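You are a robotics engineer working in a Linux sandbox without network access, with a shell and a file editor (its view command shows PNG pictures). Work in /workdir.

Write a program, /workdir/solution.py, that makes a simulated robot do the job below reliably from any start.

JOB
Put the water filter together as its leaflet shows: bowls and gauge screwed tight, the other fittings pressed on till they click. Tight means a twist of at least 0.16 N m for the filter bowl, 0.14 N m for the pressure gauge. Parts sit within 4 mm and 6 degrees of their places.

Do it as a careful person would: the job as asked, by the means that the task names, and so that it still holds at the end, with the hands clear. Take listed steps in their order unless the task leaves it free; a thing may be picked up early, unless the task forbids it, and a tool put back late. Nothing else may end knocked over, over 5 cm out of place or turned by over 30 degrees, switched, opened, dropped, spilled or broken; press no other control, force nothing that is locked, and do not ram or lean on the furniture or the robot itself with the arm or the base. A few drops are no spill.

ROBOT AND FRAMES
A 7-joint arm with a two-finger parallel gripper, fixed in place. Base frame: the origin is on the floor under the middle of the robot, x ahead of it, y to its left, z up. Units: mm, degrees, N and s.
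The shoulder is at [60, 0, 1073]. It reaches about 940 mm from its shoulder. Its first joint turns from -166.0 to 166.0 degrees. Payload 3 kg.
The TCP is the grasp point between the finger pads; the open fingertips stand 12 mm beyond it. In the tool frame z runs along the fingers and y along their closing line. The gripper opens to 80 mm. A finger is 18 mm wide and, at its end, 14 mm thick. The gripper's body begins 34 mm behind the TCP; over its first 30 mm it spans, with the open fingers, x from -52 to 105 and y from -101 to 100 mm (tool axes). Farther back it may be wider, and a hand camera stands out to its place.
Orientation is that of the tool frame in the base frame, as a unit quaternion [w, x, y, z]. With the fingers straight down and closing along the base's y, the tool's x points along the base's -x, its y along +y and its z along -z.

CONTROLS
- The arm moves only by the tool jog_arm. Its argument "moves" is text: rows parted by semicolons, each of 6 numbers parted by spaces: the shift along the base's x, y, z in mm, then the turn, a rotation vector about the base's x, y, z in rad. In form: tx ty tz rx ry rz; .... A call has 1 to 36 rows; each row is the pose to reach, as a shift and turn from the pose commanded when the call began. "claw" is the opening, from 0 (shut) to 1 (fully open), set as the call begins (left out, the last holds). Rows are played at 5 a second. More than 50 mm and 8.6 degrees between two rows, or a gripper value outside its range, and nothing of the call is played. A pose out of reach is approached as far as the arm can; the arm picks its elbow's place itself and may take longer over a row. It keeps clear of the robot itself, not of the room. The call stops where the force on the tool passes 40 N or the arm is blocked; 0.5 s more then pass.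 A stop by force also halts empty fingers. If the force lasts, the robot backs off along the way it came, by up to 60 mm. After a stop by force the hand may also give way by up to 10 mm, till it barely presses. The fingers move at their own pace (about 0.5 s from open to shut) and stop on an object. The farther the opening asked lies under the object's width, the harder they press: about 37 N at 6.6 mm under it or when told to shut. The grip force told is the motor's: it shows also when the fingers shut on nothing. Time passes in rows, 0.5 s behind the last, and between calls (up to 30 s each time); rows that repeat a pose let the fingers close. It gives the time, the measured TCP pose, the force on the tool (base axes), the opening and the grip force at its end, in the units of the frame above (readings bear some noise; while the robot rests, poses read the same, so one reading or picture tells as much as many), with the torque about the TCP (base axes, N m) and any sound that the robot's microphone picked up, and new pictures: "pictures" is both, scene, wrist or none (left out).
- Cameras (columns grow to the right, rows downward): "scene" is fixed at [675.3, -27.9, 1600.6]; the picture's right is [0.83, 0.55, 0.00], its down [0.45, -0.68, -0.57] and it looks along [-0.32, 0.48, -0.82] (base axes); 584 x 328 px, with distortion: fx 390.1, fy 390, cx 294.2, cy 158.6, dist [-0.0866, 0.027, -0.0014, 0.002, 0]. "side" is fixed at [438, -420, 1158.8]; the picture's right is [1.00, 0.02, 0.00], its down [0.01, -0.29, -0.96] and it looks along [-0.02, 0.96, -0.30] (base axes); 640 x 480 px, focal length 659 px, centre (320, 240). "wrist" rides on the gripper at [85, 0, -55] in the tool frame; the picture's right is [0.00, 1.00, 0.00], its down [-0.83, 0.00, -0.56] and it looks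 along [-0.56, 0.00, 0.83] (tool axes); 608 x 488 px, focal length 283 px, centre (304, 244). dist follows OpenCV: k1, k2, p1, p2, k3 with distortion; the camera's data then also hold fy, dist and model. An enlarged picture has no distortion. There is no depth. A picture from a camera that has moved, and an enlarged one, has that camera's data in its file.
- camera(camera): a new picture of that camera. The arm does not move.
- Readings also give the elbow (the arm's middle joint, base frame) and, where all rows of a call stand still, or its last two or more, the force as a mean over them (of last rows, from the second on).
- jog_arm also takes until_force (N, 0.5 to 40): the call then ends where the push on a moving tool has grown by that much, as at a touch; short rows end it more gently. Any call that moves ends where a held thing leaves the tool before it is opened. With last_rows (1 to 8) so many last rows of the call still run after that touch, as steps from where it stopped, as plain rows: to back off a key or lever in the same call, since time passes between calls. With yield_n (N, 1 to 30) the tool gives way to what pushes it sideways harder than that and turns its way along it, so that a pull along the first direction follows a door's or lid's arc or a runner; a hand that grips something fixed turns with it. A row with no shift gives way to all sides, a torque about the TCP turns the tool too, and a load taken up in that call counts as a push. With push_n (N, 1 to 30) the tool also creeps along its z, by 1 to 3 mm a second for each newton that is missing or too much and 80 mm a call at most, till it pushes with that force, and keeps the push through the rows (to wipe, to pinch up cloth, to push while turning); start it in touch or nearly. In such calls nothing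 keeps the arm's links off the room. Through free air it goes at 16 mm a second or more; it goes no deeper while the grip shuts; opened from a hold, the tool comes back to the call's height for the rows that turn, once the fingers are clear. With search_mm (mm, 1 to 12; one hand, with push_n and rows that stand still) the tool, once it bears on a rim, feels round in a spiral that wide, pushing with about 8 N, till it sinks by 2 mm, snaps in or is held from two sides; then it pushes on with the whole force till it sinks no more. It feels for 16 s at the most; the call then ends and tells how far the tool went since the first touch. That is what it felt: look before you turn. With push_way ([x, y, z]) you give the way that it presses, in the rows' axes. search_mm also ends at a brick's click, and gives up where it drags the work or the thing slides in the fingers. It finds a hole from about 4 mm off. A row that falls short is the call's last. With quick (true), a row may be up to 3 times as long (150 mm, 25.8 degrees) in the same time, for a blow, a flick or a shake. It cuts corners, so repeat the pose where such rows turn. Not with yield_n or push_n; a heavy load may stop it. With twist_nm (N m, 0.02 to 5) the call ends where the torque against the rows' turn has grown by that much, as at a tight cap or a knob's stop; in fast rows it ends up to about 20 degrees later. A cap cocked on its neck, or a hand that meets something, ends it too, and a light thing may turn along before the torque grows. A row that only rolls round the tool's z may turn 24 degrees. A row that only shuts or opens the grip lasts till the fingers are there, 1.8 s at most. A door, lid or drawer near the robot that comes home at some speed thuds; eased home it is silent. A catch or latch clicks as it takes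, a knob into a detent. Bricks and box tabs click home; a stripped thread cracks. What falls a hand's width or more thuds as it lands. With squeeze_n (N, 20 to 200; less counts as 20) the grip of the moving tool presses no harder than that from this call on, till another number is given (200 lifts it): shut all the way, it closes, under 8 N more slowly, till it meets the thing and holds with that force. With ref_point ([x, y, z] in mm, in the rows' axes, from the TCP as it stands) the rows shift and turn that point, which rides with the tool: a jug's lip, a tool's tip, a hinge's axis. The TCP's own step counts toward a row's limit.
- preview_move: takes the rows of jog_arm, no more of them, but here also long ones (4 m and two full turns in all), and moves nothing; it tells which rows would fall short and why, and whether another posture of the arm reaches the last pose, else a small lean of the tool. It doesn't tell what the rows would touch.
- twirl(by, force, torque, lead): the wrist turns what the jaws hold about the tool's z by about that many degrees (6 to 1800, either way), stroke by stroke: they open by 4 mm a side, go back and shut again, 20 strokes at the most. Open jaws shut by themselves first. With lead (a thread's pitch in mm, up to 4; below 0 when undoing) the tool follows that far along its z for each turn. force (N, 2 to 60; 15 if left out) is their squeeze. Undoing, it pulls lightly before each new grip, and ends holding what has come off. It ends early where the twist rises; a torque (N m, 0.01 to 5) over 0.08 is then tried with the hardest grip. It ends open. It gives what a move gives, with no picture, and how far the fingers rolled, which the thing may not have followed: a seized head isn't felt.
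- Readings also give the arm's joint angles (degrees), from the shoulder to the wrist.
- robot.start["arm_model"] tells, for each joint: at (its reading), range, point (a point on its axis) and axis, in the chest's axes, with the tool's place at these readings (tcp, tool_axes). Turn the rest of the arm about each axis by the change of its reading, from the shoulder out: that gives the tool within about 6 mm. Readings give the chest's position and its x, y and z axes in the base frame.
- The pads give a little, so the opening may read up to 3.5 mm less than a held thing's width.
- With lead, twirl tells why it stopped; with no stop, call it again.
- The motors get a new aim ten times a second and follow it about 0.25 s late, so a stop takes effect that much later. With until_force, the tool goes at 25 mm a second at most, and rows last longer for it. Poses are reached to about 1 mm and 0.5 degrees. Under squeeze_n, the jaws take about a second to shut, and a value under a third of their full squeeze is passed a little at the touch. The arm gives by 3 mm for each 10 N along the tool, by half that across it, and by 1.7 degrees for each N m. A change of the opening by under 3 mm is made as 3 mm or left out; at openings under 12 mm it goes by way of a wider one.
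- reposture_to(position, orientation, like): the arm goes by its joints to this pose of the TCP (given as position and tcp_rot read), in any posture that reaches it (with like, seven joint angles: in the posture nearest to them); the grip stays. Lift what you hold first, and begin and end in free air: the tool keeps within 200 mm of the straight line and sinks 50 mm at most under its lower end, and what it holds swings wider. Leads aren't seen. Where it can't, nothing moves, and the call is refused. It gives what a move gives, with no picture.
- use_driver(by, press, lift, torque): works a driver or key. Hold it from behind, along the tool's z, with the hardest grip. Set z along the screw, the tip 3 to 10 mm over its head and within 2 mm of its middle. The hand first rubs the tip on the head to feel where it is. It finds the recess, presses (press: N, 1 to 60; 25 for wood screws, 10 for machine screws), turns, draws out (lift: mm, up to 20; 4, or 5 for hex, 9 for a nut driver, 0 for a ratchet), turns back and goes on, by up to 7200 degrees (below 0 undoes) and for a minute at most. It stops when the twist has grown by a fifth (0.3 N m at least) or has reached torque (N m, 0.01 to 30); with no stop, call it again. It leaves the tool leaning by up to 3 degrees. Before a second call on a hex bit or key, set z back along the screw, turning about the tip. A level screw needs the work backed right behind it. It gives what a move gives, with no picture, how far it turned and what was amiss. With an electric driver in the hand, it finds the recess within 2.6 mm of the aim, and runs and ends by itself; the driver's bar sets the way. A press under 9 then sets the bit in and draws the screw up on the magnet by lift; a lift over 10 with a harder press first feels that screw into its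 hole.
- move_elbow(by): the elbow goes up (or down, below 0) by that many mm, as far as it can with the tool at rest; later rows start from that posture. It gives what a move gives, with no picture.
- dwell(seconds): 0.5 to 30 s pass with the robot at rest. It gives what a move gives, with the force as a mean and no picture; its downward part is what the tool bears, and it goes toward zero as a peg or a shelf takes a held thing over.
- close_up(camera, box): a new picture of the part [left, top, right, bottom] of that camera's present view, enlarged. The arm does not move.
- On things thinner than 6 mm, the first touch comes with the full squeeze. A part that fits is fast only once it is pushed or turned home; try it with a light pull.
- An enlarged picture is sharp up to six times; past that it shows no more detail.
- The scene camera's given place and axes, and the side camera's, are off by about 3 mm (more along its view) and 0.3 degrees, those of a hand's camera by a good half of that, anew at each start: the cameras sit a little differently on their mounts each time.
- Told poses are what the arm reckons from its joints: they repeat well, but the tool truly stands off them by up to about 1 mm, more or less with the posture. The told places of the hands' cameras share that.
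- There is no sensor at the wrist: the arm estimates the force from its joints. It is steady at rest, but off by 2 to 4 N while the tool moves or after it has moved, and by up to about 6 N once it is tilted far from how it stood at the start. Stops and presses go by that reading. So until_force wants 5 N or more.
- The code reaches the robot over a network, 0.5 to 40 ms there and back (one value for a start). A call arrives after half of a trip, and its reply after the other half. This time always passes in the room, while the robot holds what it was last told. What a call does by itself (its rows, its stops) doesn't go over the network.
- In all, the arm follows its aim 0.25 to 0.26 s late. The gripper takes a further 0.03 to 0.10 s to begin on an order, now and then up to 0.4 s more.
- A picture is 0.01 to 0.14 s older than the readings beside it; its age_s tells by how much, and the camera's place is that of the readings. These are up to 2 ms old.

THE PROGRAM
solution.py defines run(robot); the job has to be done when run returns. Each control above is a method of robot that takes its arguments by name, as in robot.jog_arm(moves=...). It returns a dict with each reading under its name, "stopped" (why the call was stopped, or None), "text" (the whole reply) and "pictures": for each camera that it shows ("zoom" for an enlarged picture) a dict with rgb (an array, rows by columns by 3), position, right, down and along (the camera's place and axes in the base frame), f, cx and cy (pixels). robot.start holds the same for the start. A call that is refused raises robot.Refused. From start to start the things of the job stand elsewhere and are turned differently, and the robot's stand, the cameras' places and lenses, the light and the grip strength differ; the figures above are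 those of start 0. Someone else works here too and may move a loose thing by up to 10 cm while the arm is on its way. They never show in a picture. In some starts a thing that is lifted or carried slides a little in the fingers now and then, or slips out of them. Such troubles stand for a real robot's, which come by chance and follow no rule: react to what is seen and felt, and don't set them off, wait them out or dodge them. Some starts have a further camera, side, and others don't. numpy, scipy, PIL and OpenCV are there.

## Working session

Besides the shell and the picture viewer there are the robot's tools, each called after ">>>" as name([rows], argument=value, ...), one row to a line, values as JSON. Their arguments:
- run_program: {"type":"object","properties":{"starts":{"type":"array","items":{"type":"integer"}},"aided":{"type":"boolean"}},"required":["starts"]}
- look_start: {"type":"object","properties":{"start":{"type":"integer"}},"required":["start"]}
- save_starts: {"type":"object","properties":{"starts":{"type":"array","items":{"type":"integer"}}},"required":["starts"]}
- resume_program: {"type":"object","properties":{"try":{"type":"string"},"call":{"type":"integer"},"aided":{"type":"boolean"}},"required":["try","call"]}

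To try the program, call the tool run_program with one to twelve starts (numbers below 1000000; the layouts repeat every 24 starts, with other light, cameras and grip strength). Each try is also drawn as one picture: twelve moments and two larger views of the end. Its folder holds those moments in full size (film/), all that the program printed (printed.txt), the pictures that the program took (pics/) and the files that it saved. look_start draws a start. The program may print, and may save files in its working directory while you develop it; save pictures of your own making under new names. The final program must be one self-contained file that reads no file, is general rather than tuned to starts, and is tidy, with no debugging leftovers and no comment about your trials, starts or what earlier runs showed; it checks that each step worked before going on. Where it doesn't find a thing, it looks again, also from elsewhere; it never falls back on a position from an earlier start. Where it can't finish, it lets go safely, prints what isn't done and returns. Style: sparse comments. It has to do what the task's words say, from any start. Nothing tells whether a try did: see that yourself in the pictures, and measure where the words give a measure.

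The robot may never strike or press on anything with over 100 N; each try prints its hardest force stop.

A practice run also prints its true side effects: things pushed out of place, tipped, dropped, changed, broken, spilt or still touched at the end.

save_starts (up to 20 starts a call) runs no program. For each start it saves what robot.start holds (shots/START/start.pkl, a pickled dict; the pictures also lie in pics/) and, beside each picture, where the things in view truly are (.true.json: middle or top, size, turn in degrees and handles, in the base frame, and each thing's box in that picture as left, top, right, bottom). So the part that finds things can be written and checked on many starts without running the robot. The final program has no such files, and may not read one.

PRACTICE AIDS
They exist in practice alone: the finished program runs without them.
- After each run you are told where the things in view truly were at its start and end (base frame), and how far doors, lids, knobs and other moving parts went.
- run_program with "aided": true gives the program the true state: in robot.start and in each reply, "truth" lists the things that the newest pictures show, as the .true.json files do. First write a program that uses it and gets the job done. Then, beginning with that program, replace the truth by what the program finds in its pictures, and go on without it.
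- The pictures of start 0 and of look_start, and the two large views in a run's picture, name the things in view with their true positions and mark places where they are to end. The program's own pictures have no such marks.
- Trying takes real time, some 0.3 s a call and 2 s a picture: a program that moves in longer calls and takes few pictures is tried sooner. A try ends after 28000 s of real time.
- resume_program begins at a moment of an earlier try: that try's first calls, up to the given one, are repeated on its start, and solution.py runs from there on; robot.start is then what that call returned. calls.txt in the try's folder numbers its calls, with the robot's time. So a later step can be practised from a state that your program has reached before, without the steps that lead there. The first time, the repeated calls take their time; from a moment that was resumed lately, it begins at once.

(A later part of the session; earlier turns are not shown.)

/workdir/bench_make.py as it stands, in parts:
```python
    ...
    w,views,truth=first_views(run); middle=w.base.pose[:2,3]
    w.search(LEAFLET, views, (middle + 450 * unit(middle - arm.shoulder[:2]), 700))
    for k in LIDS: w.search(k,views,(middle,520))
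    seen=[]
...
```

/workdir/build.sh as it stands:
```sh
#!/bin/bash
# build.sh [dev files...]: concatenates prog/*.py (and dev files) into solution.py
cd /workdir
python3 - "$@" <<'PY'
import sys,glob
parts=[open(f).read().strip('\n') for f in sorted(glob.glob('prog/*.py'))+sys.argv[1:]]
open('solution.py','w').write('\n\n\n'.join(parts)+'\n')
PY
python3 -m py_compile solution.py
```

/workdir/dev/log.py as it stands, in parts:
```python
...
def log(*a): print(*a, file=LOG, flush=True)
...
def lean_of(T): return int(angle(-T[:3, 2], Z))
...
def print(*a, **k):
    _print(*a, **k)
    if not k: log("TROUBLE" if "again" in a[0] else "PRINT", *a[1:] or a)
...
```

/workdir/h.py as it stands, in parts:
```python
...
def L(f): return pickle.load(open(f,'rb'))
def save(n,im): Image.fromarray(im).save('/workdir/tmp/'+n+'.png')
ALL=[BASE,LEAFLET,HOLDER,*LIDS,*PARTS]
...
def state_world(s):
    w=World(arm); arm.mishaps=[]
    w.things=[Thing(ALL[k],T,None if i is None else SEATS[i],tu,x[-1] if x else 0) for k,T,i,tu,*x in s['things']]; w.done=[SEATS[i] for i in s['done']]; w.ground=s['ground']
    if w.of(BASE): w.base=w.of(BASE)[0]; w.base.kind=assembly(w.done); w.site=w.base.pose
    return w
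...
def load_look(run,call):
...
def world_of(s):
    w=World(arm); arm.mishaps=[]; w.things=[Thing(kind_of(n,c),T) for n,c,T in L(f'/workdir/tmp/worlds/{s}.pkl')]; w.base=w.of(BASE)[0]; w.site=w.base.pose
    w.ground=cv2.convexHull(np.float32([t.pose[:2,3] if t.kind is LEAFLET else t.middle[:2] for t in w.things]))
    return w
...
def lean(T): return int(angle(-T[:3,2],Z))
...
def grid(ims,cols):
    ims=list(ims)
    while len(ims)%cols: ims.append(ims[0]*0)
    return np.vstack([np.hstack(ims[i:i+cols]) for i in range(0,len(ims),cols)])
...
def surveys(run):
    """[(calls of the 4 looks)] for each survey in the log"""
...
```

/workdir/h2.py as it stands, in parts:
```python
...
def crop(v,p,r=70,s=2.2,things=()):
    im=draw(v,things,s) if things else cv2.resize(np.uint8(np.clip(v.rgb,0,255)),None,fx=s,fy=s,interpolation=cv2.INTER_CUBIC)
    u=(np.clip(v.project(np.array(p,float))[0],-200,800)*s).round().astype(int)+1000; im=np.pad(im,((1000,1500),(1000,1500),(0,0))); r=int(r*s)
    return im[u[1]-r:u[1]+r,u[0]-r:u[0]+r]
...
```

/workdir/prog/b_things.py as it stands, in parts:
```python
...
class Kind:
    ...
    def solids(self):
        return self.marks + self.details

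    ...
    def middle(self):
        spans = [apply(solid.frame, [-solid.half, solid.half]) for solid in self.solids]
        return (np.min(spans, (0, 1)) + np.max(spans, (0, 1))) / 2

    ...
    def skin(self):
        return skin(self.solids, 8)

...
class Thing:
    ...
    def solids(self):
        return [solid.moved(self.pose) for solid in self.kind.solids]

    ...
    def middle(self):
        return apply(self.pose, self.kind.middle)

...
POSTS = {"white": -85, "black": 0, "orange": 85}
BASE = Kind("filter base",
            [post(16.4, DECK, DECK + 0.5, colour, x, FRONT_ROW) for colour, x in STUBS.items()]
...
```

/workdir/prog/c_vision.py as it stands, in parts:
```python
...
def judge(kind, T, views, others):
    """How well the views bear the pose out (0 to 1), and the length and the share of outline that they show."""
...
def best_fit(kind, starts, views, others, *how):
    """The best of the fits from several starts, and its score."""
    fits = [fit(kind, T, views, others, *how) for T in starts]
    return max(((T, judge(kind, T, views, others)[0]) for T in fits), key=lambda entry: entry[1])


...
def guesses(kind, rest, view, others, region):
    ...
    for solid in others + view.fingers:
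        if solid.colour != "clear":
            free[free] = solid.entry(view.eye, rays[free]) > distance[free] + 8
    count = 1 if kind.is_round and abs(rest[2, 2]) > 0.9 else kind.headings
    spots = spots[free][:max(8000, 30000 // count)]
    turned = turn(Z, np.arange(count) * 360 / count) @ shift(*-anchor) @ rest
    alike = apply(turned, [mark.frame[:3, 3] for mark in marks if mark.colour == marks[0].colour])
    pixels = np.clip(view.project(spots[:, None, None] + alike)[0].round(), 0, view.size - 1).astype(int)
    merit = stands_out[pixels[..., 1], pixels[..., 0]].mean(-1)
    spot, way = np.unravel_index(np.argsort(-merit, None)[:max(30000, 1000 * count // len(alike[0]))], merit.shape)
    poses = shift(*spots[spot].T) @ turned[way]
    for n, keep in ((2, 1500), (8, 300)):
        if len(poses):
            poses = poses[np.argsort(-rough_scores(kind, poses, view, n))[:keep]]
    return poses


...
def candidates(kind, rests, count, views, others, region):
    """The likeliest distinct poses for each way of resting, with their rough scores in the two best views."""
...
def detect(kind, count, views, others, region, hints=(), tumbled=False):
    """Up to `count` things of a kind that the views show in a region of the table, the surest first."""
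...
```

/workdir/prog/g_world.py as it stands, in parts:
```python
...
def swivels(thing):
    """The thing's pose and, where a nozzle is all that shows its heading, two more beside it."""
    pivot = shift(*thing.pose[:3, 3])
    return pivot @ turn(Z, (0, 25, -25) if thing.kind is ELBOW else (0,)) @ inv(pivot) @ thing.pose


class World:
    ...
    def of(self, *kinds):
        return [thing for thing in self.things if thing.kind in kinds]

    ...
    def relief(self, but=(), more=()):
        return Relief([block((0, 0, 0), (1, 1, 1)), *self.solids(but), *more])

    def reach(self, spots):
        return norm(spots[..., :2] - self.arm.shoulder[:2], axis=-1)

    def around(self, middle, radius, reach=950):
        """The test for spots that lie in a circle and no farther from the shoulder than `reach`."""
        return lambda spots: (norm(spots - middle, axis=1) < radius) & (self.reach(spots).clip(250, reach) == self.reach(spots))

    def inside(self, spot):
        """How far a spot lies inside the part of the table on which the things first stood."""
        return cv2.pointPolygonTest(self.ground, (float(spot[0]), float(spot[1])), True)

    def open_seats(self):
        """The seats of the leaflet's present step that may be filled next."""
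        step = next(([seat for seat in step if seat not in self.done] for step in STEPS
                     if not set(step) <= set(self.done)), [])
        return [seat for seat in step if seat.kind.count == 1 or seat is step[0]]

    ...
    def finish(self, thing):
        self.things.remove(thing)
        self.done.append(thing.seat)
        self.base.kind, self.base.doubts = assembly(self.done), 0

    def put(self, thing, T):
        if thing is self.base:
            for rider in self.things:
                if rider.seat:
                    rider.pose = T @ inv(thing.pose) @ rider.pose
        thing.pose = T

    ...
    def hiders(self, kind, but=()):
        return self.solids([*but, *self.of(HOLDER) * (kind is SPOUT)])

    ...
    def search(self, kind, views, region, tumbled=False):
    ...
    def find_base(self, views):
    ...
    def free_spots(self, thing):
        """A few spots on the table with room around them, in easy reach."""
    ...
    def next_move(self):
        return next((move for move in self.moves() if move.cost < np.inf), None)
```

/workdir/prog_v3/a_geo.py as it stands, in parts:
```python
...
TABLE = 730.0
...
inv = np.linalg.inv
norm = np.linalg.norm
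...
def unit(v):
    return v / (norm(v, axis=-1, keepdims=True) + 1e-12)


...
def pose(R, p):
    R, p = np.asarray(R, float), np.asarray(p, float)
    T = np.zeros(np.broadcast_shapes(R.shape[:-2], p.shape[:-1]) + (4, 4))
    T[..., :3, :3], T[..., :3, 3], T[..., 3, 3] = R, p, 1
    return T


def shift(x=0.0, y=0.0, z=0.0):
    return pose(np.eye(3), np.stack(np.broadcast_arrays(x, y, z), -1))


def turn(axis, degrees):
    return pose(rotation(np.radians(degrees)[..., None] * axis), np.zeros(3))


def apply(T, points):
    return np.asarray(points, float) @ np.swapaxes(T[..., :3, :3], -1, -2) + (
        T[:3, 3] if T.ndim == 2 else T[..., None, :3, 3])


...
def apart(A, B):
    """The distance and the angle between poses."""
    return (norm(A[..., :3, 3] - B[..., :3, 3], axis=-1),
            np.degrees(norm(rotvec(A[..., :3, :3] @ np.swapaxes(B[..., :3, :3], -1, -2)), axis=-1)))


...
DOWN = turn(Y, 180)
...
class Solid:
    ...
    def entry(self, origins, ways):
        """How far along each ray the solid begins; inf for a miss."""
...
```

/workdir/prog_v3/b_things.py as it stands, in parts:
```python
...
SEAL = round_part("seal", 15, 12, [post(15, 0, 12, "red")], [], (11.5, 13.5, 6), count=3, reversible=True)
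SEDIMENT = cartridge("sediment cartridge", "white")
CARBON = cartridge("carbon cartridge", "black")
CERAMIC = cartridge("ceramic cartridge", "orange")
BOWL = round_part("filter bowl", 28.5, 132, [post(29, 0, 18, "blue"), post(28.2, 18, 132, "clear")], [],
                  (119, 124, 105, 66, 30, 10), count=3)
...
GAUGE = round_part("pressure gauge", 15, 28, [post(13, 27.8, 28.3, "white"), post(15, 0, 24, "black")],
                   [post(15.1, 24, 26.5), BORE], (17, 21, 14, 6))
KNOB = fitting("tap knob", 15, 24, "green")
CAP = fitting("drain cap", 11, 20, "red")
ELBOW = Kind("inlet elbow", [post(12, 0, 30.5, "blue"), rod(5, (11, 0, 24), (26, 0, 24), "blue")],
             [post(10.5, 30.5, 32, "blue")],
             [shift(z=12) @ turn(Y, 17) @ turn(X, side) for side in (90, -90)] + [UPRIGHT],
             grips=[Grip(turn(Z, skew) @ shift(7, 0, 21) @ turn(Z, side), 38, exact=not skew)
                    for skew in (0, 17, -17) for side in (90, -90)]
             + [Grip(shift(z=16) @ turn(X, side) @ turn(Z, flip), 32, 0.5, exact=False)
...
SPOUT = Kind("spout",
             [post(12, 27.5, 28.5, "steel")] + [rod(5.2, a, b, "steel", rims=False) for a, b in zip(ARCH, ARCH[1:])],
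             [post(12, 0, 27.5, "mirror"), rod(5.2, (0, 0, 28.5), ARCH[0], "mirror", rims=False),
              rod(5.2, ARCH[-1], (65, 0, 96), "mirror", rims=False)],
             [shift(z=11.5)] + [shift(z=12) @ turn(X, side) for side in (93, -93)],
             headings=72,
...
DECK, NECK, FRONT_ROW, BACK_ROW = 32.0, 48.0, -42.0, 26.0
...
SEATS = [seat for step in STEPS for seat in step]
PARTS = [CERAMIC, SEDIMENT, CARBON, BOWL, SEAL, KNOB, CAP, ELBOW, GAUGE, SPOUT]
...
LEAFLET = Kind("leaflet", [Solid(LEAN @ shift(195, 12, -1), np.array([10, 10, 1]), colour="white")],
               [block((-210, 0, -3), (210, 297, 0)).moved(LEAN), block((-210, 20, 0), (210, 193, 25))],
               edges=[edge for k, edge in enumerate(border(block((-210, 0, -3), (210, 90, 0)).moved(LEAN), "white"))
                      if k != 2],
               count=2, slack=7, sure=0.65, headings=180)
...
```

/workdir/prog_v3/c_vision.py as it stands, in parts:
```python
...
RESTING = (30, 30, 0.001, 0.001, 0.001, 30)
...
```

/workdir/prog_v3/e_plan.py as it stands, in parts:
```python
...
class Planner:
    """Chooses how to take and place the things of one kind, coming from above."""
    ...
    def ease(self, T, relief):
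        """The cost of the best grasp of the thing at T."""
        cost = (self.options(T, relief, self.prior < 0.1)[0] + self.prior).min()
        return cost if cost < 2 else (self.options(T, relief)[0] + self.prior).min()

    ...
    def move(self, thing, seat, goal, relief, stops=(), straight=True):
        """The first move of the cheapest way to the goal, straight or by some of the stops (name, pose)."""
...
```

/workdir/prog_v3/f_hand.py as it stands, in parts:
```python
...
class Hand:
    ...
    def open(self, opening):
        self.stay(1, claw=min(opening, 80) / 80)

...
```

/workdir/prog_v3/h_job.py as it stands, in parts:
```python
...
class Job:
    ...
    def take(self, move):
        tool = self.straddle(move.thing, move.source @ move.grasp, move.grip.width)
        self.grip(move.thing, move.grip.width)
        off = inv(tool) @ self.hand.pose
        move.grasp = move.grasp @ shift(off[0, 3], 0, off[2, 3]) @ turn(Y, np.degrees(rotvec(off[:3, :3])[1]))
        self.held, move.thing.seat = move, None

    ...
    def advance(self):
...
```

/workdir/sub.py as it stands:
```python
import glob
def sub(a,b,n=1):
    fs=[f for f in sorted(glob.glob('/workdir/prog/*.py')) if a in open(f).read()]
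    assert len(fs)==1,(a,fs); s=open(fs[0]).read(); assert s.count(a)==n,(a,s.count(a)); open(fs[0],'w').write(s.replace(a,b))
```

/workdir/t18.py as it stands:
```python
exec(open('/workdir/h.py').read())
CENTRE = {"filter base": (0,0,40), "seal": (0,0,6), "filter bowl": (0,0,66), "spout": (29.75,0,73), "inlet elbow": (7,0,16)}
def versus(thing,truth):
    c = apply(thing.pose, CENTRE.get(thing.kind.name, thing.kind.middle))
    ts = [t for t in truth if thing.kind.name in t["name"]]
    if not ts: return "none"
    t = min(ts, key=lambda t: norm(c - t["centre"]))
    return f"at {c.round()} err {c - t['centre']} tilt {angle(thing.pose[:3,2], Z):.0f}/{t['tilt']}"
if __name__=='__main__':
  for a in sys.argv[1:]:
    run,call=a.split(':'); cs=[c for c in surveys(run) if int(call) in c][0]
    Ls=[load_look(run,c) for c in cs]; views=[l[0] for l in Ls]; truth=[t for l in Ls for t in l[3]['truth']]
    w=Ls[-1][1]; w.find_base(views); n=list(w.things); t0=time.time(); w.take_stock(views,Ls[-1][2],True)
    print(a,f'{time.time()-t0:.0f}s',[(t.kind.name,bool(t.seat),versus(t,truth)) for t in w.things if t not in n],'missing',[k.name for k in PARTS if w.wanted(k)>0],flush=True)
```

```bash
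cd /workdir && python3 - <<'EOF'
from sub import sub
sub('''    merit = stands_out[pixels[..., 1], pixels[..., 0]].mean(-1)
    spot, way = np.unravel_index(np.argsort(-merit, None)[:max(30000, 1000 * count // len(alike[0]))], merit.shape)''','''    merit = stands_out[pixels[..., 1], pixels[..., 0]]
    merit = merit[..., 0] + merit.mean(-1)
    spot, way = np.unravel_index(np.argsort(-merit, None)[:max(30000, 1000 * count)], merit.shape)''')
EOF
sleep 560; tail -n +7 tmp/bench1.txt
```

```text
SEDIMENT 4.3s miss [] | true 93:0.64 54:0.76 76:0.78 84:0.78 med 0.85 | false 75:0.46 56:0.45 76:0.36 52:0.35 med 0.26
SEAL 2.3s miss [] | true 93:0.79 80:0.87 57:0.89 63:0.92 med 0.97 | false 54:0.25 80:0.04 90:0.03 51:0.03 med 0.01
CAP 3.3s miss [] | true 50:0.57 80:0.66 85:0.73 56:0.81 med 0.95 | false 54:0.31 79:0.21 78:0.17 76:0.10 med 0.01
KNOB 2.5s miss [] | true 88:0.67 93:0.78 63:0.86 90:0.88 med 0.95 | false 58:0.09 81:0.09 56:0.08 80:0.08 med 0.01
```

```bash
cd /workdir && python3 - <<'EOF'
from sub import sub
sub("    sure: float = 0.4\n","    sure: float = 0.5\n")
sub("            slack=6, headings=90,","            slack=6, sure=0.45, headings=90,")
sub('''    @cached_property
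    def tumbles(self):
        """Poses at any tilt and height, as on top of other things."""''','''    @cached_property
    def perches(self):
        """Poses at rest on top of other things."""
        lifts = (16, 32, 48, 60, 95, 132, 160) if self.is_squat else (16, 32, 48)
        return [shift(z=lift) @ rest for rest in self.rests for lift in lifts]

    @cached_property
    def tumbles(self):
        """Poses at any tilt, as when leaning on other things."""''')
sub('''TUMBLED = (30, 30, 10, 20, 20, 30)''','''PERCHED = (30, 30, 3, 0.001, 0.001, 30)
TUMBLED = (30, 30, 10, 20, 20, 30)''')
sub('''def detect(kind, count, views, others, region, hints=(), tumbled=False):''','''def detect(kind, count, views, others, region, hints=(), thorough=False):''')
sub('''    starts = [(T, RESTING) for T in hints]
    starts += [(T, RESTING) for T, _ in candidates(kind, kind.rests, count + 3, views, others, region)]
    if tumbled:
        odd = sorted(candidates(kind, kind.tumbles, 2, views, others, region), key=lambda entry: -entry[1])
        starts += [(T, TUMBLED) for T, _ in odd[:40]]
    rated = []
    for start, spread in starts:''','''    starts = [(T, RESTING, 0) for T in hints]
    starts += [(T, RESTING, 0) for T, _ in candidates(kind, kind.rests, count + 3, views, others, region)]
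    for rests, spread, handicap in ((kind.perches, PERCHED, 0.05), (kind.tumbles, TUMBLED, 0.12)) * thorough:
        odd = sorted(candidates(kind, rests, 2, views, others, region), key=lambda entry: -entry[1])
        starts += [(T, spread, handicap) for T, _ in odd[:len(rests)]]
    least, rated = kind.sure - 0.1 * (thorough or len(hints) > 0), []
    for start, spread, handicap in starts:''')
sub('''        score -= 0.12 * (spread is TUMBLED)
        if score > kind.sure and apply(T, kind.skin)[:, 2].min() > TABLE - 4:
            rated.append(((score - kind.sure + 0.05) * length, Thing(kind, T)))''','''        if score - handicap > least and apply(T, kind.skin)[:, 2].min() > TABLE - 4:
            rated.append(((score - handicap - 0.3) * length, Thing(kind, T)))''')
sub("if score < thing.kind.sure * (1 if apart(T, thing.pose)[0] > 3 else 0.5):","if score < (0.4 if apart(T, thing.pose)[0] > 3 else 0.2):")
sub('''        found = detect(thing.kind, 1, views, self.hiders(thing.kind, [thing]), self.around(thing.middle[:2], 130),
                       swivels(thing), tumbled=thing.doubts > 2)''','''        found = detect(thing.kind, 1, views, self.hiders(thing.kind, [thing]),
                       self.around(thing.middle[:2], 130 * thing.doubts), swivels(thing), thorough=thing.doubts > 2)''')
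sub("def search(self, kind, views, region, tumbled=False):","def search(self, kind, views, region, thorough=False):")
sub("self.hiders(kind), region, tumbled=tumbled)","self.hiders(kind), region, thorough=thorough)")
sub("self.around(middle, 520), tumbled=True)","self.around(middle, 520), thorough=True)")
sub('''        """The test for spots that lie in a circle and no farther from the shoulder than `reach`."""
        return lambda spots: (norm(spots - middle, axis=1) < radius) & (self.reach(spots).clip(250, reach) == self.reach(spots))''','''        """The test for spots that lie in a circle, off the robot's stand and within that reach."""
        return lambda spots: ((norm(spots - middle, axis=1) < radius)
                              & (self.reach(spots) > 250) & (self.reach(spots) < reach))''')
EOF
sed -i 's/w.search(LEAFLET, views, (middle + 450 \* unit(middle - arm.shoulder\[:2\]), 700))/w.search(LEAFLET, views, w.around(middle + 450 * unit(middle - arm.shoulder[:2]), 700, np.inf))/; s/w.search(k,views,(middle,520))/w.search(k,views,w.around(middle,520))/' bench_make.py
sed -i '1,/^if __name__/d' t18.py && sed -i '1i exec(open("/workdir/h2.py").read())\nif True:' t18.py
python3 -c "
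exec(open('/workdir/h2.py').read())
print(surveys('035_start75'))"; grep -a "TROUBLE" runs/035_start75/log.txt | cut -c1-100
```

```text
[[8, 11, 14, 17], [23, 26, 29, 32], [52, 55, 58, 61], [67, 70, 73, 76], [109, 112, 115, 118], [124, 127, 130, 133], [139, 142, 145, 148], [162, 165, 168, 171], [177, 180, 183, 186], [192, 195, 198, 201], [207, 210, 213, 216], [222, 225, 228, 231], [237, 240, 243, 246], [252, 255, 258, 261], [267, 270, 273, 276]]
TROUBLE not to be seen: filter bowl
TROUBLE PROVOKED drop of seal at row 8/18 z 134
TROUBLE not to be seen: seal
TROUBLE PROVOKED drop of seal at row 14/15 z 121
TROUBLE not to be seen: seal
TROUBLE not to be seen: seal
TROUBLE no way to fit the seal
TROUBLE no way to fit the seal
TROUBLE no way to fit the seal
TROUBLE no way to fit the seal
TROUBLE no way to fit the seal
TROUBLE no way to fit the seal
TROUBLE no way to fit the seal
TROUBLE no way to fit the seal
```

```bash
cd /workdir && export OMP_NUM_THREADS=1; (python3 t18.py 035_start75:76 035_start75:148 > tmp/x1.txt 2>&1 &); python3 t18.py 035_start75:133 035_start75:118; sleep 5; cat tmp/x1.txt
```

```text
035_start75:133 37s [('seal', False, 'at [465. 665. 768.] err [-0.6  0.1  0.2] tilt 12/180'), ('seal', False, 'at [339. 539. 834.] err [ 0.4 -0.2  2.6] tilt 90/0')] missing []
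035_start75:118 40s [('seal', False, 'at [465. 665. 769.] err [-0.6 -0.2  1. ] tilt 36/180'), ('seal', False, 'at [341. 538. 835.] err [ 1.7 -0.9  3.7] tilt 90/0')] missing []
035_start75:76 38s [('seal', False, 'at [338. 538. 831.] err [-0.9 -0.5  0.3] tilt 0/0')] missing []
035_start75:148 39s [('seal', False, 'at [338. 538. 831.] err [-1.1 -0.7 -0. ] tilt 0/0')] missing []
```

```bash
cd /workdir && cat > tmp/a.py <<'EOF'
exec(open('/workdir/h2.py').read())
run='035_start75'; ims=[]
for call in (133,118):
    cs=[c for c in surveys(run) if call in c][0]; Ls=[load_look(run,c) for c in cs]; views=[l[0] for l in Ls]; w=Ls[-1][1]; w.find_base(views)
    oth=w.solids([t for t in w.of(SEAL) if t.middle[2]>750])
    for c in ([465,665,768],[338.6,538.6,831]):
        o=[]; th=[]
        for r,sp in ((SEAL.rests[0],PERCHED),(SEAL.rests[1],PERCHED),(turn(Y,30),TUMBLED)):
            T,s=best_fit(SEAL,[shift(*c)@turn(Z,h)@shift(*-apply(r,SEAL.middle))@r for h in range(0,360,45)],views,oth,6,sp)
            o.append((lean(T@DOWN),np.round(judge(SEAL,T,views,oth),2).tolist())); th.append(Thing(SEAL,T))
        print(call,o)
        if call==133: ims+=[crop(v,c,25,6,th[:1]) for v in views]
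save('a',grid(ims,4))
EOF
rm -f tmp/a.png; OMP_NUM_THREADS=1 python3 tmp/a.py
```

```text
133 [(0, [0.95, 199.24, 2.0]), (89, [0.83, 213.96, 2.4]), (8, [0.97, 308.92, 3.1])]
133 [(0, [0.88, 272.71, 2.75]), (90, [0.78, 244.75, 2.69]), (10, [0.86, 277.59, 2.8])]
118 [(0, [0.96, 244.84, 2.46]), (90, [0.84, 210.25, 2.36]), (34, [0.97, 322.11, 3.24])]
118 [(0, [0.83, 298.56, 3.02]), (89, [0.76, 264.25, 2.91]), (44, [0.87, 307.47, 3.15])]
```

View /workdir/tmp/a.png

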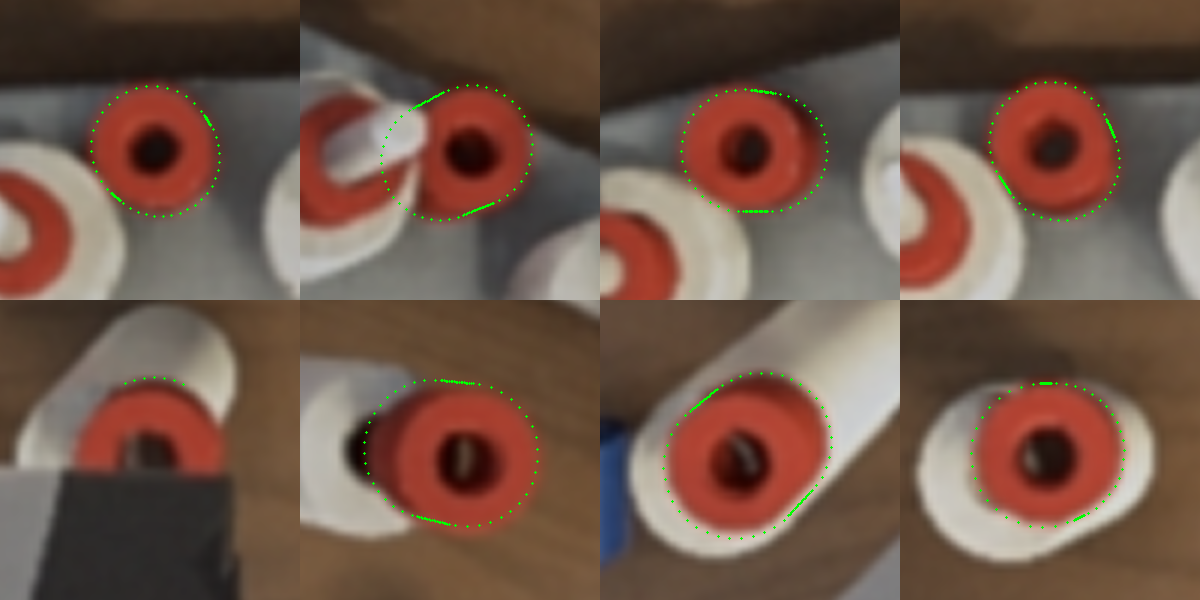

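```bash
cd /workdir && python3 - <<'EOF'
from sub import sub
sub("> distance[free] + 8","> distance[free] + 3")
sub("seen &= (entry[1] > 1) & (","seen &= (entry[1] > 1 - 3 / depth) & (")
sub("seen &= entry[0] > 1 - 1.2 / depth","seen &= entry[0] > 1 - (1.2 if solid in own else 2.5) / depth")
EOF
export OMP_NUM_THREADS=1; (python3 t18.py 035_start75:76 035_start75:148 > tmp/x1.txt 2>&1 &); python3 t18.py 035_start75:133 035_start75:118; sleep 5; cat tmp/x1.txt
```

```text
035_start75:133 39s [('seal', False, 'at [466. 665. 768.] err [-0.5  0.1 -0.1] tilt 0/180'), ('seal', False, 'at [338. 539. 831.] err [-1.  -0.1  0.4] tilt 0/0')] missing []
035_start75:118 38s [('seal', False, 'at [465. 665. 768.] err [-0.5 -0.2  0.4] tilt 0/180'), ('seal', False, 'at [338. 539. 832.] err [-1.  -0.3  0.7] tilt 0/0')] missing []
035_start75:76 40s [('seal', False, 'at [338. 538. 831.] err [-0.9 -0.6  0.5] tilt 0/0')] missing []
035_start75:148 37s [('seal', False, 'at [338. 538. 831.] err [-1.  -0.7  0.1] tilt 0/0')] missing []
```

```bash
cd /workdir && cat ps.py; cat why.py | head -20
```

```text
exec(open('/workdir/h.py').read())
SH={SEAL:'s',SEDIMENT:'W',CARBON:'K',CERAMIC:'O',BOWL:'B',GAUGE:'G',KNOB:'kn',CAP:'cap',ELBOW:'E',SPOUT:'sp'}
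def simulate(w,stop=None):
    out=[]
    for it in range(45):
        if not w.open_seats(): return ' '.join(out)+f' OK{it}'
        m=w.next_move()
        if m is None: return ' '.join(out)+' STUCK '+str([s.kind.name for s in w.open_seats()])
        o=SH.get(m.thing.kind,'BASE')+('>DRAG' if m.grip is None else {'seat':'','table':'>t','stub':'>p'}[m.goal])
        if m.cost>3 or m.goal!='seat': o+=f'{m.cost:.0f}({lean(m.source@m.grasp)},{lean(m.target@m.grasp)})'
        if m.thing is w.base: o+=f'[r{w.reach(m.rest[:3,3]):.0f} a{w.askance(m.rest):.0f}]'
        w.put(m.thing,m.rest); m.thing.seat=m.seat if m.goal in('seat','stub') else None
        if m.goal=='seat':
            if m.seat.turns:
                r=Planner(arm,m.thing.kind).stroke(m.thing.pose,m.seat.thread,w.relief([m.thing]))
                if r[0]>3: o+=f'/{r[0]:.0f}:{r[2]:.0f}'
            w.finish(m.thing)
        out.append(o)
    return ' '.join(out)+' LOOP'
if __name__=='__main__':
  for s in sys.argv[1:]:
    t0=time.time(); w=any_world(s); o=simulate(w); print(s,f'{time.time()-t0:.0f}s',o,flush=True)
    if 'OK' not in o: dump_world(w,s.replace(':','_'))
exec(open('/workdir/h.py').read())
ims=[]
for a in sys.argv[1:]:
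    w=any_world(a); ims.append(top(w.things,0.5,a,w.ground))
    for seat in w.open_seats():
        for t in w.of(seat.kind):
            P=Planner(arm,t.kind); print(a,t.kind.name,t.middle.round(),'tilt',angle(t.pose[:3,2],Z).round(),'ease %.1f %.1f'%(P.ease(t.pose,w.relief([t])),P.ease(t.pose,w.relief(w.of(*PARTS)))),why(P,t.pose,w.relief([t])),'| seat %.1f'%P.ease(w.start_of(seat),w.relief([t])),why(P,w.start_of(seat),w.relief([t])),'base r %.0f a %.0f'%(w.reach(w.base.pose[:3,3]),angle(w.base.pose[:2,1],w.base.pose[:2,3]-[60,0])))
save('top',grid(ims,min(3,len(ims))))
```

```bash
cd /workdir && cat > mc_make.py <<'EOF'
exec(open('/workdir/h.py').read())
os.makedirs('tmp/stages',exist_ok=True)
def st(w): return dict(things=[(0 if t is w.base else ALL.index(t.kind),t.pose,SEATS.index(t.seat) if t.seat else None,t.turned,t.doubts) for t in w.things],done=[SEATS.index(s) for s in w.done],ground=w.ground)
for s in sys.argv[1:]:
    w=world_of(int(s)); out=[]
    while w.open_seats():
        m=w.next_move()
        if m.thing is not w.base: out.append((st(w),w.things.index(m.thing),m.target))
        w.put(m.thing,m.rest); m.thing.seat=m.seat if m.goal in('seat','stub') else None
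        if m.goal=='seat': w.finish(m.thing)
    pickle.dump(out,open(f'tmp/stages/{s}.pkl','wb'))
EOF
cat > mc.py <<'EOF'
# mc.py FROM TO: random drops, planner only
exec(open('/workdir/h.py').read())
from multiprocessing import Pool
SH={SEAL:'s',SEDIMENT:'W',CARBON:'K',CERAMIC:'O',BOWL:'B',GAUGE:'G',KNOB:'kn',CAP:'cap',ELBOW:'E',SPOUT:'sp'}
def case(seed):
    g=np.random.default_rng(seed); stages=L(f'/workdir/tmp/stages/{g.integers(24)}.pkl'); s,i,target=stages[g.integers(len(stages))]
    w=state_world(s); t=w.things[i]; k=t.kind; t.seat=None; others=w.solids([t]); pts0=skin(k.solids,4)
    rests=k.rests[1:] if k is SPOUT else [k.rests[1]] if k.is_round and not k.is_squat else k.rests
    for _ in range(500):
        u=g.uniform(); p=(1-u)*t.middle[:2]+u*target[:2,3]+g.normal(0,30 if k.is_squat else 60,2); r=rests[g.integers(len(rests))]
        T=shift(*p,TABLE)@turn(Z,g.uniform(0,360))@shift(*-apply(r,k.middle)[:2])@r
        deck=(np.abs(apply(inv(w.base.pose),np.r_[p,0])[:2])<[125,65]).all()
        if deck: T=shift(z=DECK+0.6)@T
        P=apply(T,pts0)+[0,0,.3]
        def hit(s):
            q=apply(inv(s.frame),P)/s.half
            return ((norm(q[:,:2],axis=1)<1)&(abs(q[:,2])<1)).any() if s.is_round else (abs(q)<1).all(1).any()
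        if w.inside(p)>-40 and w.reach(p)<880 and not any(map(hit,others)): break
    t.pose=T; return w,t,deck
def one(seed):
    w,t,deck=case(seed); out=[]; t0=time.time(); head=f'{seed} {SH[t.kind]}{"D" if deck else ""} z{t.pose[2,2]:.0f}'
    for it in range(12):
        m=w.next_move()
        if m is None: return head,'STUCK',out,time.time()-t0
        out.append(SH.get(m.thing.kind,'BASE')+('>DRAG' if m.grip is None else {'seat':'','table':'>t','stub':'>p'}[m.goal])+f'{m.cost:.0f}')
        w.put(m.thing,m.rest); m.thing.seat=m.seat if m.goal in('seat','stub') else None
        if m.goal=='seat':
            w.finish(m.thing)
            if m.thing is t: return head,'OK',out,time.time()-t0
    return head,'LOOP',out,time.time()-t0
if __name__=='__main__':
    seeds=range(int(sys.argv[1]),int(sys.argv[2])) if sys.argv[1][0]!='=' else [int(x) for x in sys.argv[1][1:].split(',')]
    with Pool(2) as p:
        for r in p.imap(one,seeds): print(r[0],r[1],' '.join(r[2]),f'{r[3]:.0f}s',flush=True)
EOF
export OMP_NUM_THREADS=1; ls tmp/worlds | wc -l; time (seq 0 23 | xargs -n 3 -P 2 timeout 560 python3 mc_make.py); ls tmp/stages | wc -l
```

```text
24
24
real	6m10.653s
user	11m32.977s
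sys	0m6.465s
```

```bash
cd /workdir && export OMP_NUM_THREADS=1; (python3 mc.py 0 300 > tmp/mc0.txt 2>&1 &); sleep 575; wc -l tmp/mc0.txt; grep -v " OK " tmp/mc0.txt
```

```text
245 tmp/mc0.txt
20 W z0 STUCK  4s
44 s z0 STUCK  8s
70 K z0 STUCK  3s
90 K z0 STUCK  2s
116 s z0 LOOP K>t3 W>t3 K>t3 K>t3 K>t3 K>t3 K>t3 K>t3 K>t3 K>t3 K>t3 K>t3 63s
210 capD z1 STUCK  1s
213 GD z0 STUCK  1s
```

```bash
cd /workdir && sleep 575; wc -l tmp/mc0.txt; grep -c "D z" tmp/mc0.txt; grep -v " OK " tmp/mc0.txt | tr '\n' ';'; echo; grep DRAG tmp/mc0.txt | grep OK | tr '\n' ';'
```

```text
300 tmp/mc0.txt
24
20 W z0 STUCK  4s;44 s z0 STUCK  8s;70 K z0 STUCK  3s;90 K z0 STUCK  2s;116 s z0 LOOP K>t3 W>t3 K>t3 K>t3 K>t3 K>t3 K>t3 K>t3 K>t3 K>t3 K>t3 K>t3 63s;210 capD z1 STUCK  1s;213 GD z0 STUCK  1s;261 E z0 LOOP W0 B>t7 B0 B>t8 B0 B>t11 B4 G2 cap6 kn2 E>t13 E>t10 24s;
72 E z0 OK E>DRAG2 E>t11 E3 4s;76 knD z-1 OK E>t10 E3 kn>DRAG18 kn>t19 kn8 8s;94 K z0 OK K>DRAG3 O2 K>t10 K5 17s;112 s z0 OK s>DRAG2 s>t11 s8 8s;118 E z1 OK E>DRAG3 E>t8 E4 4s;123 G z0 OK G>DRAG3 G>t12 G>t8 G2 7s;133 spD z-0 OK sp>DRAG2 sp>t13 sp>p8 sp0 3s;141 capD z0 OK cap>DRAG6 cap>t17 cap>t13 cap4 3s;143 B z0 OK B>t9 B>DRAG11 B>t14 B4 B>t6 B0 25s;147 sp z-0 OK sp>DRAG2 sp>p10 sp0 2s;153 E z1 OK E>DRAG2 E>t6 E3 4s;164 s z0 OK s1 s>DRAG4 s>t11 s7 7s;174 E z1 OK E>DRAG2 E>t8 E4 4s;208 sp z-0 OK sp>DRAG2 sp>p10 sp0 4s;236 E z0 OK E>DRAG1 E>t14 E>t10 E3 5s;257 capD z1 OK cap>DRAG3 cap5 3s;274 sp z-0 OK sp>DRAG4 sp>p7 sp0 3s;280 sp z-0 OK sp>DRAG4 sp>p9 sp0 4s;295 s z0 OK s>DRAG4 s>t12 s8 8s;
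```

```bash
cd /workdir && cat > mcv.py <<'EOF'
exec(open('/workdir/mc.py').read().split("if __name"+"__")[0])
ims=[]
for a in sys.argv[1:]:
    w,t,deck=case(int(a)); im=top(w.things,0.9,a,w.ground)
    e=unit([x for x in w.things if x.kind is LEAFLET or x.kind.name=='filter base'][0].pose[:2,3]-[60,0]); p=t.middle[:2]-[60,0]; u=np.array([(p@[e[1],-e[0]]+480)*.9,(1000-p@e)*.9]).astype(int)
    cv2.circle(im,tuple(map(int,u)),3,(0,255,255),-1); im=np.pad(im,((200,200),(200,200),(0,0)))[u[1]+30:u[1]+370,u[0]+30:u[0]+370].copy(); cv2.putText(im,a,(5,20),0,0.7,(0,0,0),2); ims.append(im)
    P=Planner(arm,t.kind); print(a,t.kind.name,'r%.0f'%w.reach(t.middle),'ease %.1f %.1f'%(P.ease(t.pose,w.relief([t])),P.ease(t.pose,w.relief(w.of(*PARTS)))),why(P,t.pose,w.relief([t])))
save('a',grid(ims,4))
EOF
rm -f tmp/a.png; OMP_NUM_THREADS=1 python3 mcv.py 20 44 70 90 116 210 213
```

```text
20 sediment cartridge r763 ease inf inf ik 825/2400 lean 0-76 tipT 460 bodyT 419 ownT 419 ownB 364 links 251 tips 83 body 0 
44 seal r843 ease inf inf ik 189/1800 lean 17-68 tipT 0 bodyT 0 ownT 0 ownB 0 links 0 tips 0 body 0 
70 carbon cartridge r810 ease inf inf ik 978/2400 lean 0-90 tipT 371 bodyT 155 ownT 155 ownB 124 links 20 tips 1 body 0 
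90 carbon cartridge r864 ease inf inf no ik
116 seal r636 ease inf 1.9 ik 1247/1800 lean 0-90 tipT 420 bodyT 252 ownT 252 ownB 252 links 252 tips 0 body 0 
210 drain cap r561 ease inf inf ik 2501/3600 lean 0-90 tipT 2501 bodyT 1866 ownT 1866 ownB 1866 links 1718 tips 0 body 0 
213 pressure gauge r654 ease inf inf ik 734/1200 lean 0-90 tipT 734 bodyT 674 ownT 574 ownB 574 links 553 tips 0 body 0 
```

View /workdir/tmp/a.png

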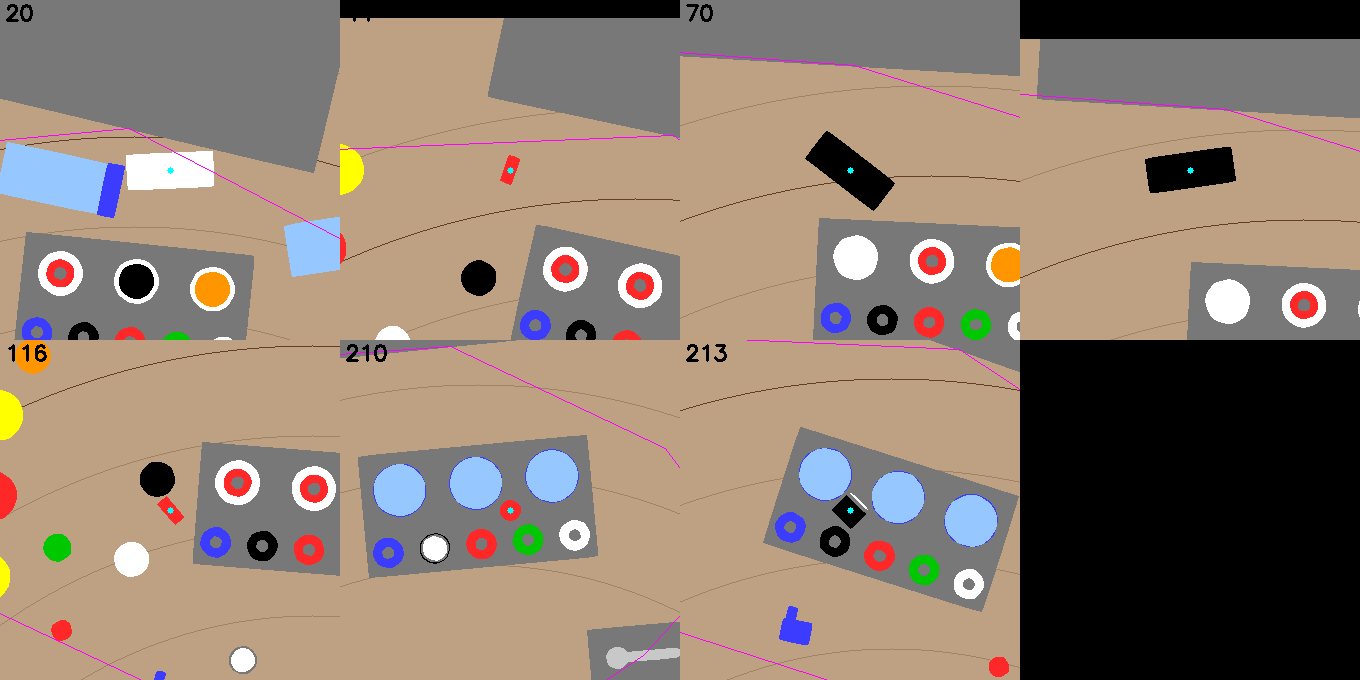

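```bash
cd /workdir && cat > dev/x.py <<'EOF'
def run(robot):
    job = Job(robot); w, hand = job.world, job.hand
    def settle():
        for _ in range(8):
            try:
                if job.upset or job.search_at is not None or job.held: job.advance()
                else: return
            except Trouble as t: print("Looking again:", t); job.upset = True
    def truth(t):
        x = min((x for x in hand.reading["truth"] if t.kind.name in x["name"]), key=lambda x: norm(t.middle - x["centre"]))
        return np.round(x["centre"]), x["tilt"], x["yaw"]
    def lay(t, rest):
        seat = next(s for s in SEATS if s.kind is t.kind); relief = w.relief([t]); P = Planner(hand.arm, t.kind); spot = w.free_spots(t)[0]
        ms = [P.move(t, None, shift(*spot, TABLE) @ turn(Z, way) @ shift(*-apply(rest, t.kind.middle)[:2]) @ rest, relief) for way in range(0, 360, 45)]
        m = min(ms, key=lambda m: m.cost); log("lay", t.kind.name, m.cost); job.take(m); settle()
    def drag(t, rel):
        P = Planner(hand.arm, t.kind); axis = t.pose[:3, 2] * [1, 1, 0] if abs(t.pose[2, 2]) < 0.5 else X
        ms = []
        for sgn in (1, -1):
            goal = t.pose[:2, 3] + 45 * sgn * (turn(Z, rel)[:3, :3] @ unit(axis))[:2]
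            P.ease = lambda T, r: 0 if norm(T[:2, 3] - goal) < 8 else np.inf
            ms.append(P.drag(t, w.relief([t]), None, lambda T: w.inside(apply(T, t.kind.middle)) > 0))
        m = min(ms, key=lambda m: m.cost)
        if m.cost == np.inf: return print("no drag", t.kind.name, rel)
        before = truth(t)
        try: job.drag(m)
        except Trouble as e: print("Looking again:", e); job.upset = True
        settle(); job.troubles = 0; after = truth(w.of(t.kind)[0] if t not in w.things else t)
        print("DRAG", t.kind.name, rel, "lean", lean_of(m.source @ m.grasp), "want", (m.target - m.source)[:2, 3], "got", (after[0] - before[0])[:2], "tilt", before[1], after[1], "yaw", before[2], after[2])
    w.site = None; settle(); w.site = w.base.pose
    for kind, rest, rels in [(ELBOW, None, (0, 90)), (KNOB, None, (0,)), (BOWL, None, (0, 90)), (CARBON, 1, (0, 90, 45)), (SEAL, 1, (0, 90)), (GAUGE, 1, (0, 90)), (ELBOW, 2, (0,))]:
        try:
            t = max(w.of(kind), key=lambda t: w.inside(t.middle))
            if rest: lay(t, kind.rests[rest])
            for rel in rels: drag(t, rel)
        except Exception as e: print("EXC", kind.name, repr(e)); job.upset = True; settle()
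EOF
./build.sh dev/log.py dev/x.py
```

```text
(no output)
```

>>> run_program(starts=[90], aided=true)

```text
start 90: the program ran to its end; ended at 370 s after 160 calls; force stops 0; side effects: none; picture: runs/038_start90/film.png
truly, at the start (base frame, mm): filter base middle [495.0, 502.0, 770.0], turned -45.0 degrees; cartridge seal middle [557.0, 609.0, 736.0], turned -170.0 degrees; sediment cartridge middle [319.0, 459.0, 777.0], turned -3.0 degrees; cartridge seal middle [366.0, 685.0, 736.0], turned 32.0 degrees; carbon cartridge middle [669.0, 504.0, 777.0], turned 167.0 degrees; cartridge seal middle [301.0, 653.0, 736.0], turned 93.0 degrees; ceramic cartridge middle [258.0, 499.0, 777.0], turned -56.0 degrees; filter bowl middle [743.0, 415.0, 758.0], turned -12.0 degrees; filter bowl middle [651.0, 357.0, 758.0], turned -46.0 degrees; filter bowl middle [579.0, 283.0, 758.0], turned -40.0 degrees; inlet elbow middle [220.0, 557.0, 740.0], turned 54.0 degrees; pressure gauge middle [373.0, 411.0, 744.0], turned 38.0 degrees; drain cap middle [273.0, 698.0, 740.0], turned 25.0 degrees; tap knob middle [243.0, 425.0, 742.0], turned 140.0 degrees; filter spout middle [487.0, 234.0, 815.0], turned -27.0 degrees; spout holder middle [484.0, 236.0, 743.0], turned -27.0 degrees
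truly, at the end (base frame, mm): filter base middle [495.0, 502.0, 770.0], turned -45.0 degrees; cartridge seal middle [557.0, 609.0, 736.0], turned -170.0 degrees; sediment cartridge middle [319.0, 459.0, 777.0], turned -3.0 degrees; cartridge seal middle [366.0, 685.0, 736.0], turned 32.0 degrees; carbon cartridge middle [676.0, 505.0, 777.0], turned 165.0 degrees; cartridge seal middle [301.0, 653.0, 736.0], turned 93.0 degrees; ceramic cartridge middle [258.0, 499.0, 777.0], turned -56.0 degrees; filter bowl middle [743.0, 415.0, 758.0], turned -12.0 degrees; filter bowl middle [651.0, 357.0, 758.0], turned -46.0 degrees; filter bowl middle [579.0, 283.0, 758.0], turned -40.0 degrees; inlet elbow middle [219.0, 551.0, 740.0], turned 53.0 degrees; pressure gauge middle [373.0, 411.0, 744.0], turned 38.0 degrees; drain cap middle [273.0, 698.0, 740.0], turned 25.0 degrees; tap knob middle [245.0, 425.0, 742.0], turned 140.0 degrees; filter spout middle [487.0, 234.0, 815.0], turned -27.0 degrees; spout holder middle [484.0, 236.0, 743.0], turned -27.0 degrees
DRAG inlet elbow 0 lean 15 want [-31.8  31.8] got [-1.  0.] tilt 91 91 yaw 54.0 53.0
DRAG inlet elbow 90 lean 15 want [31.8 31.8] got [ 0. -6.] tilt 91 91 yaw 53.0 53.0
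DRAG tap knob 0 lean 15 want [45.  0.] got [2. 0.] tilt 0 0 yaw 140.0 140.0
no drag filter bowl 0
no drag filter bowl 90
EXC carbon cartridge FellShort('the arm fell short')
EXC seal Trouble('stopped in row 11: the arm was blocked; the commanded pose is now the measured one')
EXC pressure gauge Trouble('stopped in row 15: the arm was blocked; the commanded pose is now the measured one')
EXC inlet elbow Trouble('no room for the hand at the inlet elbow')
```

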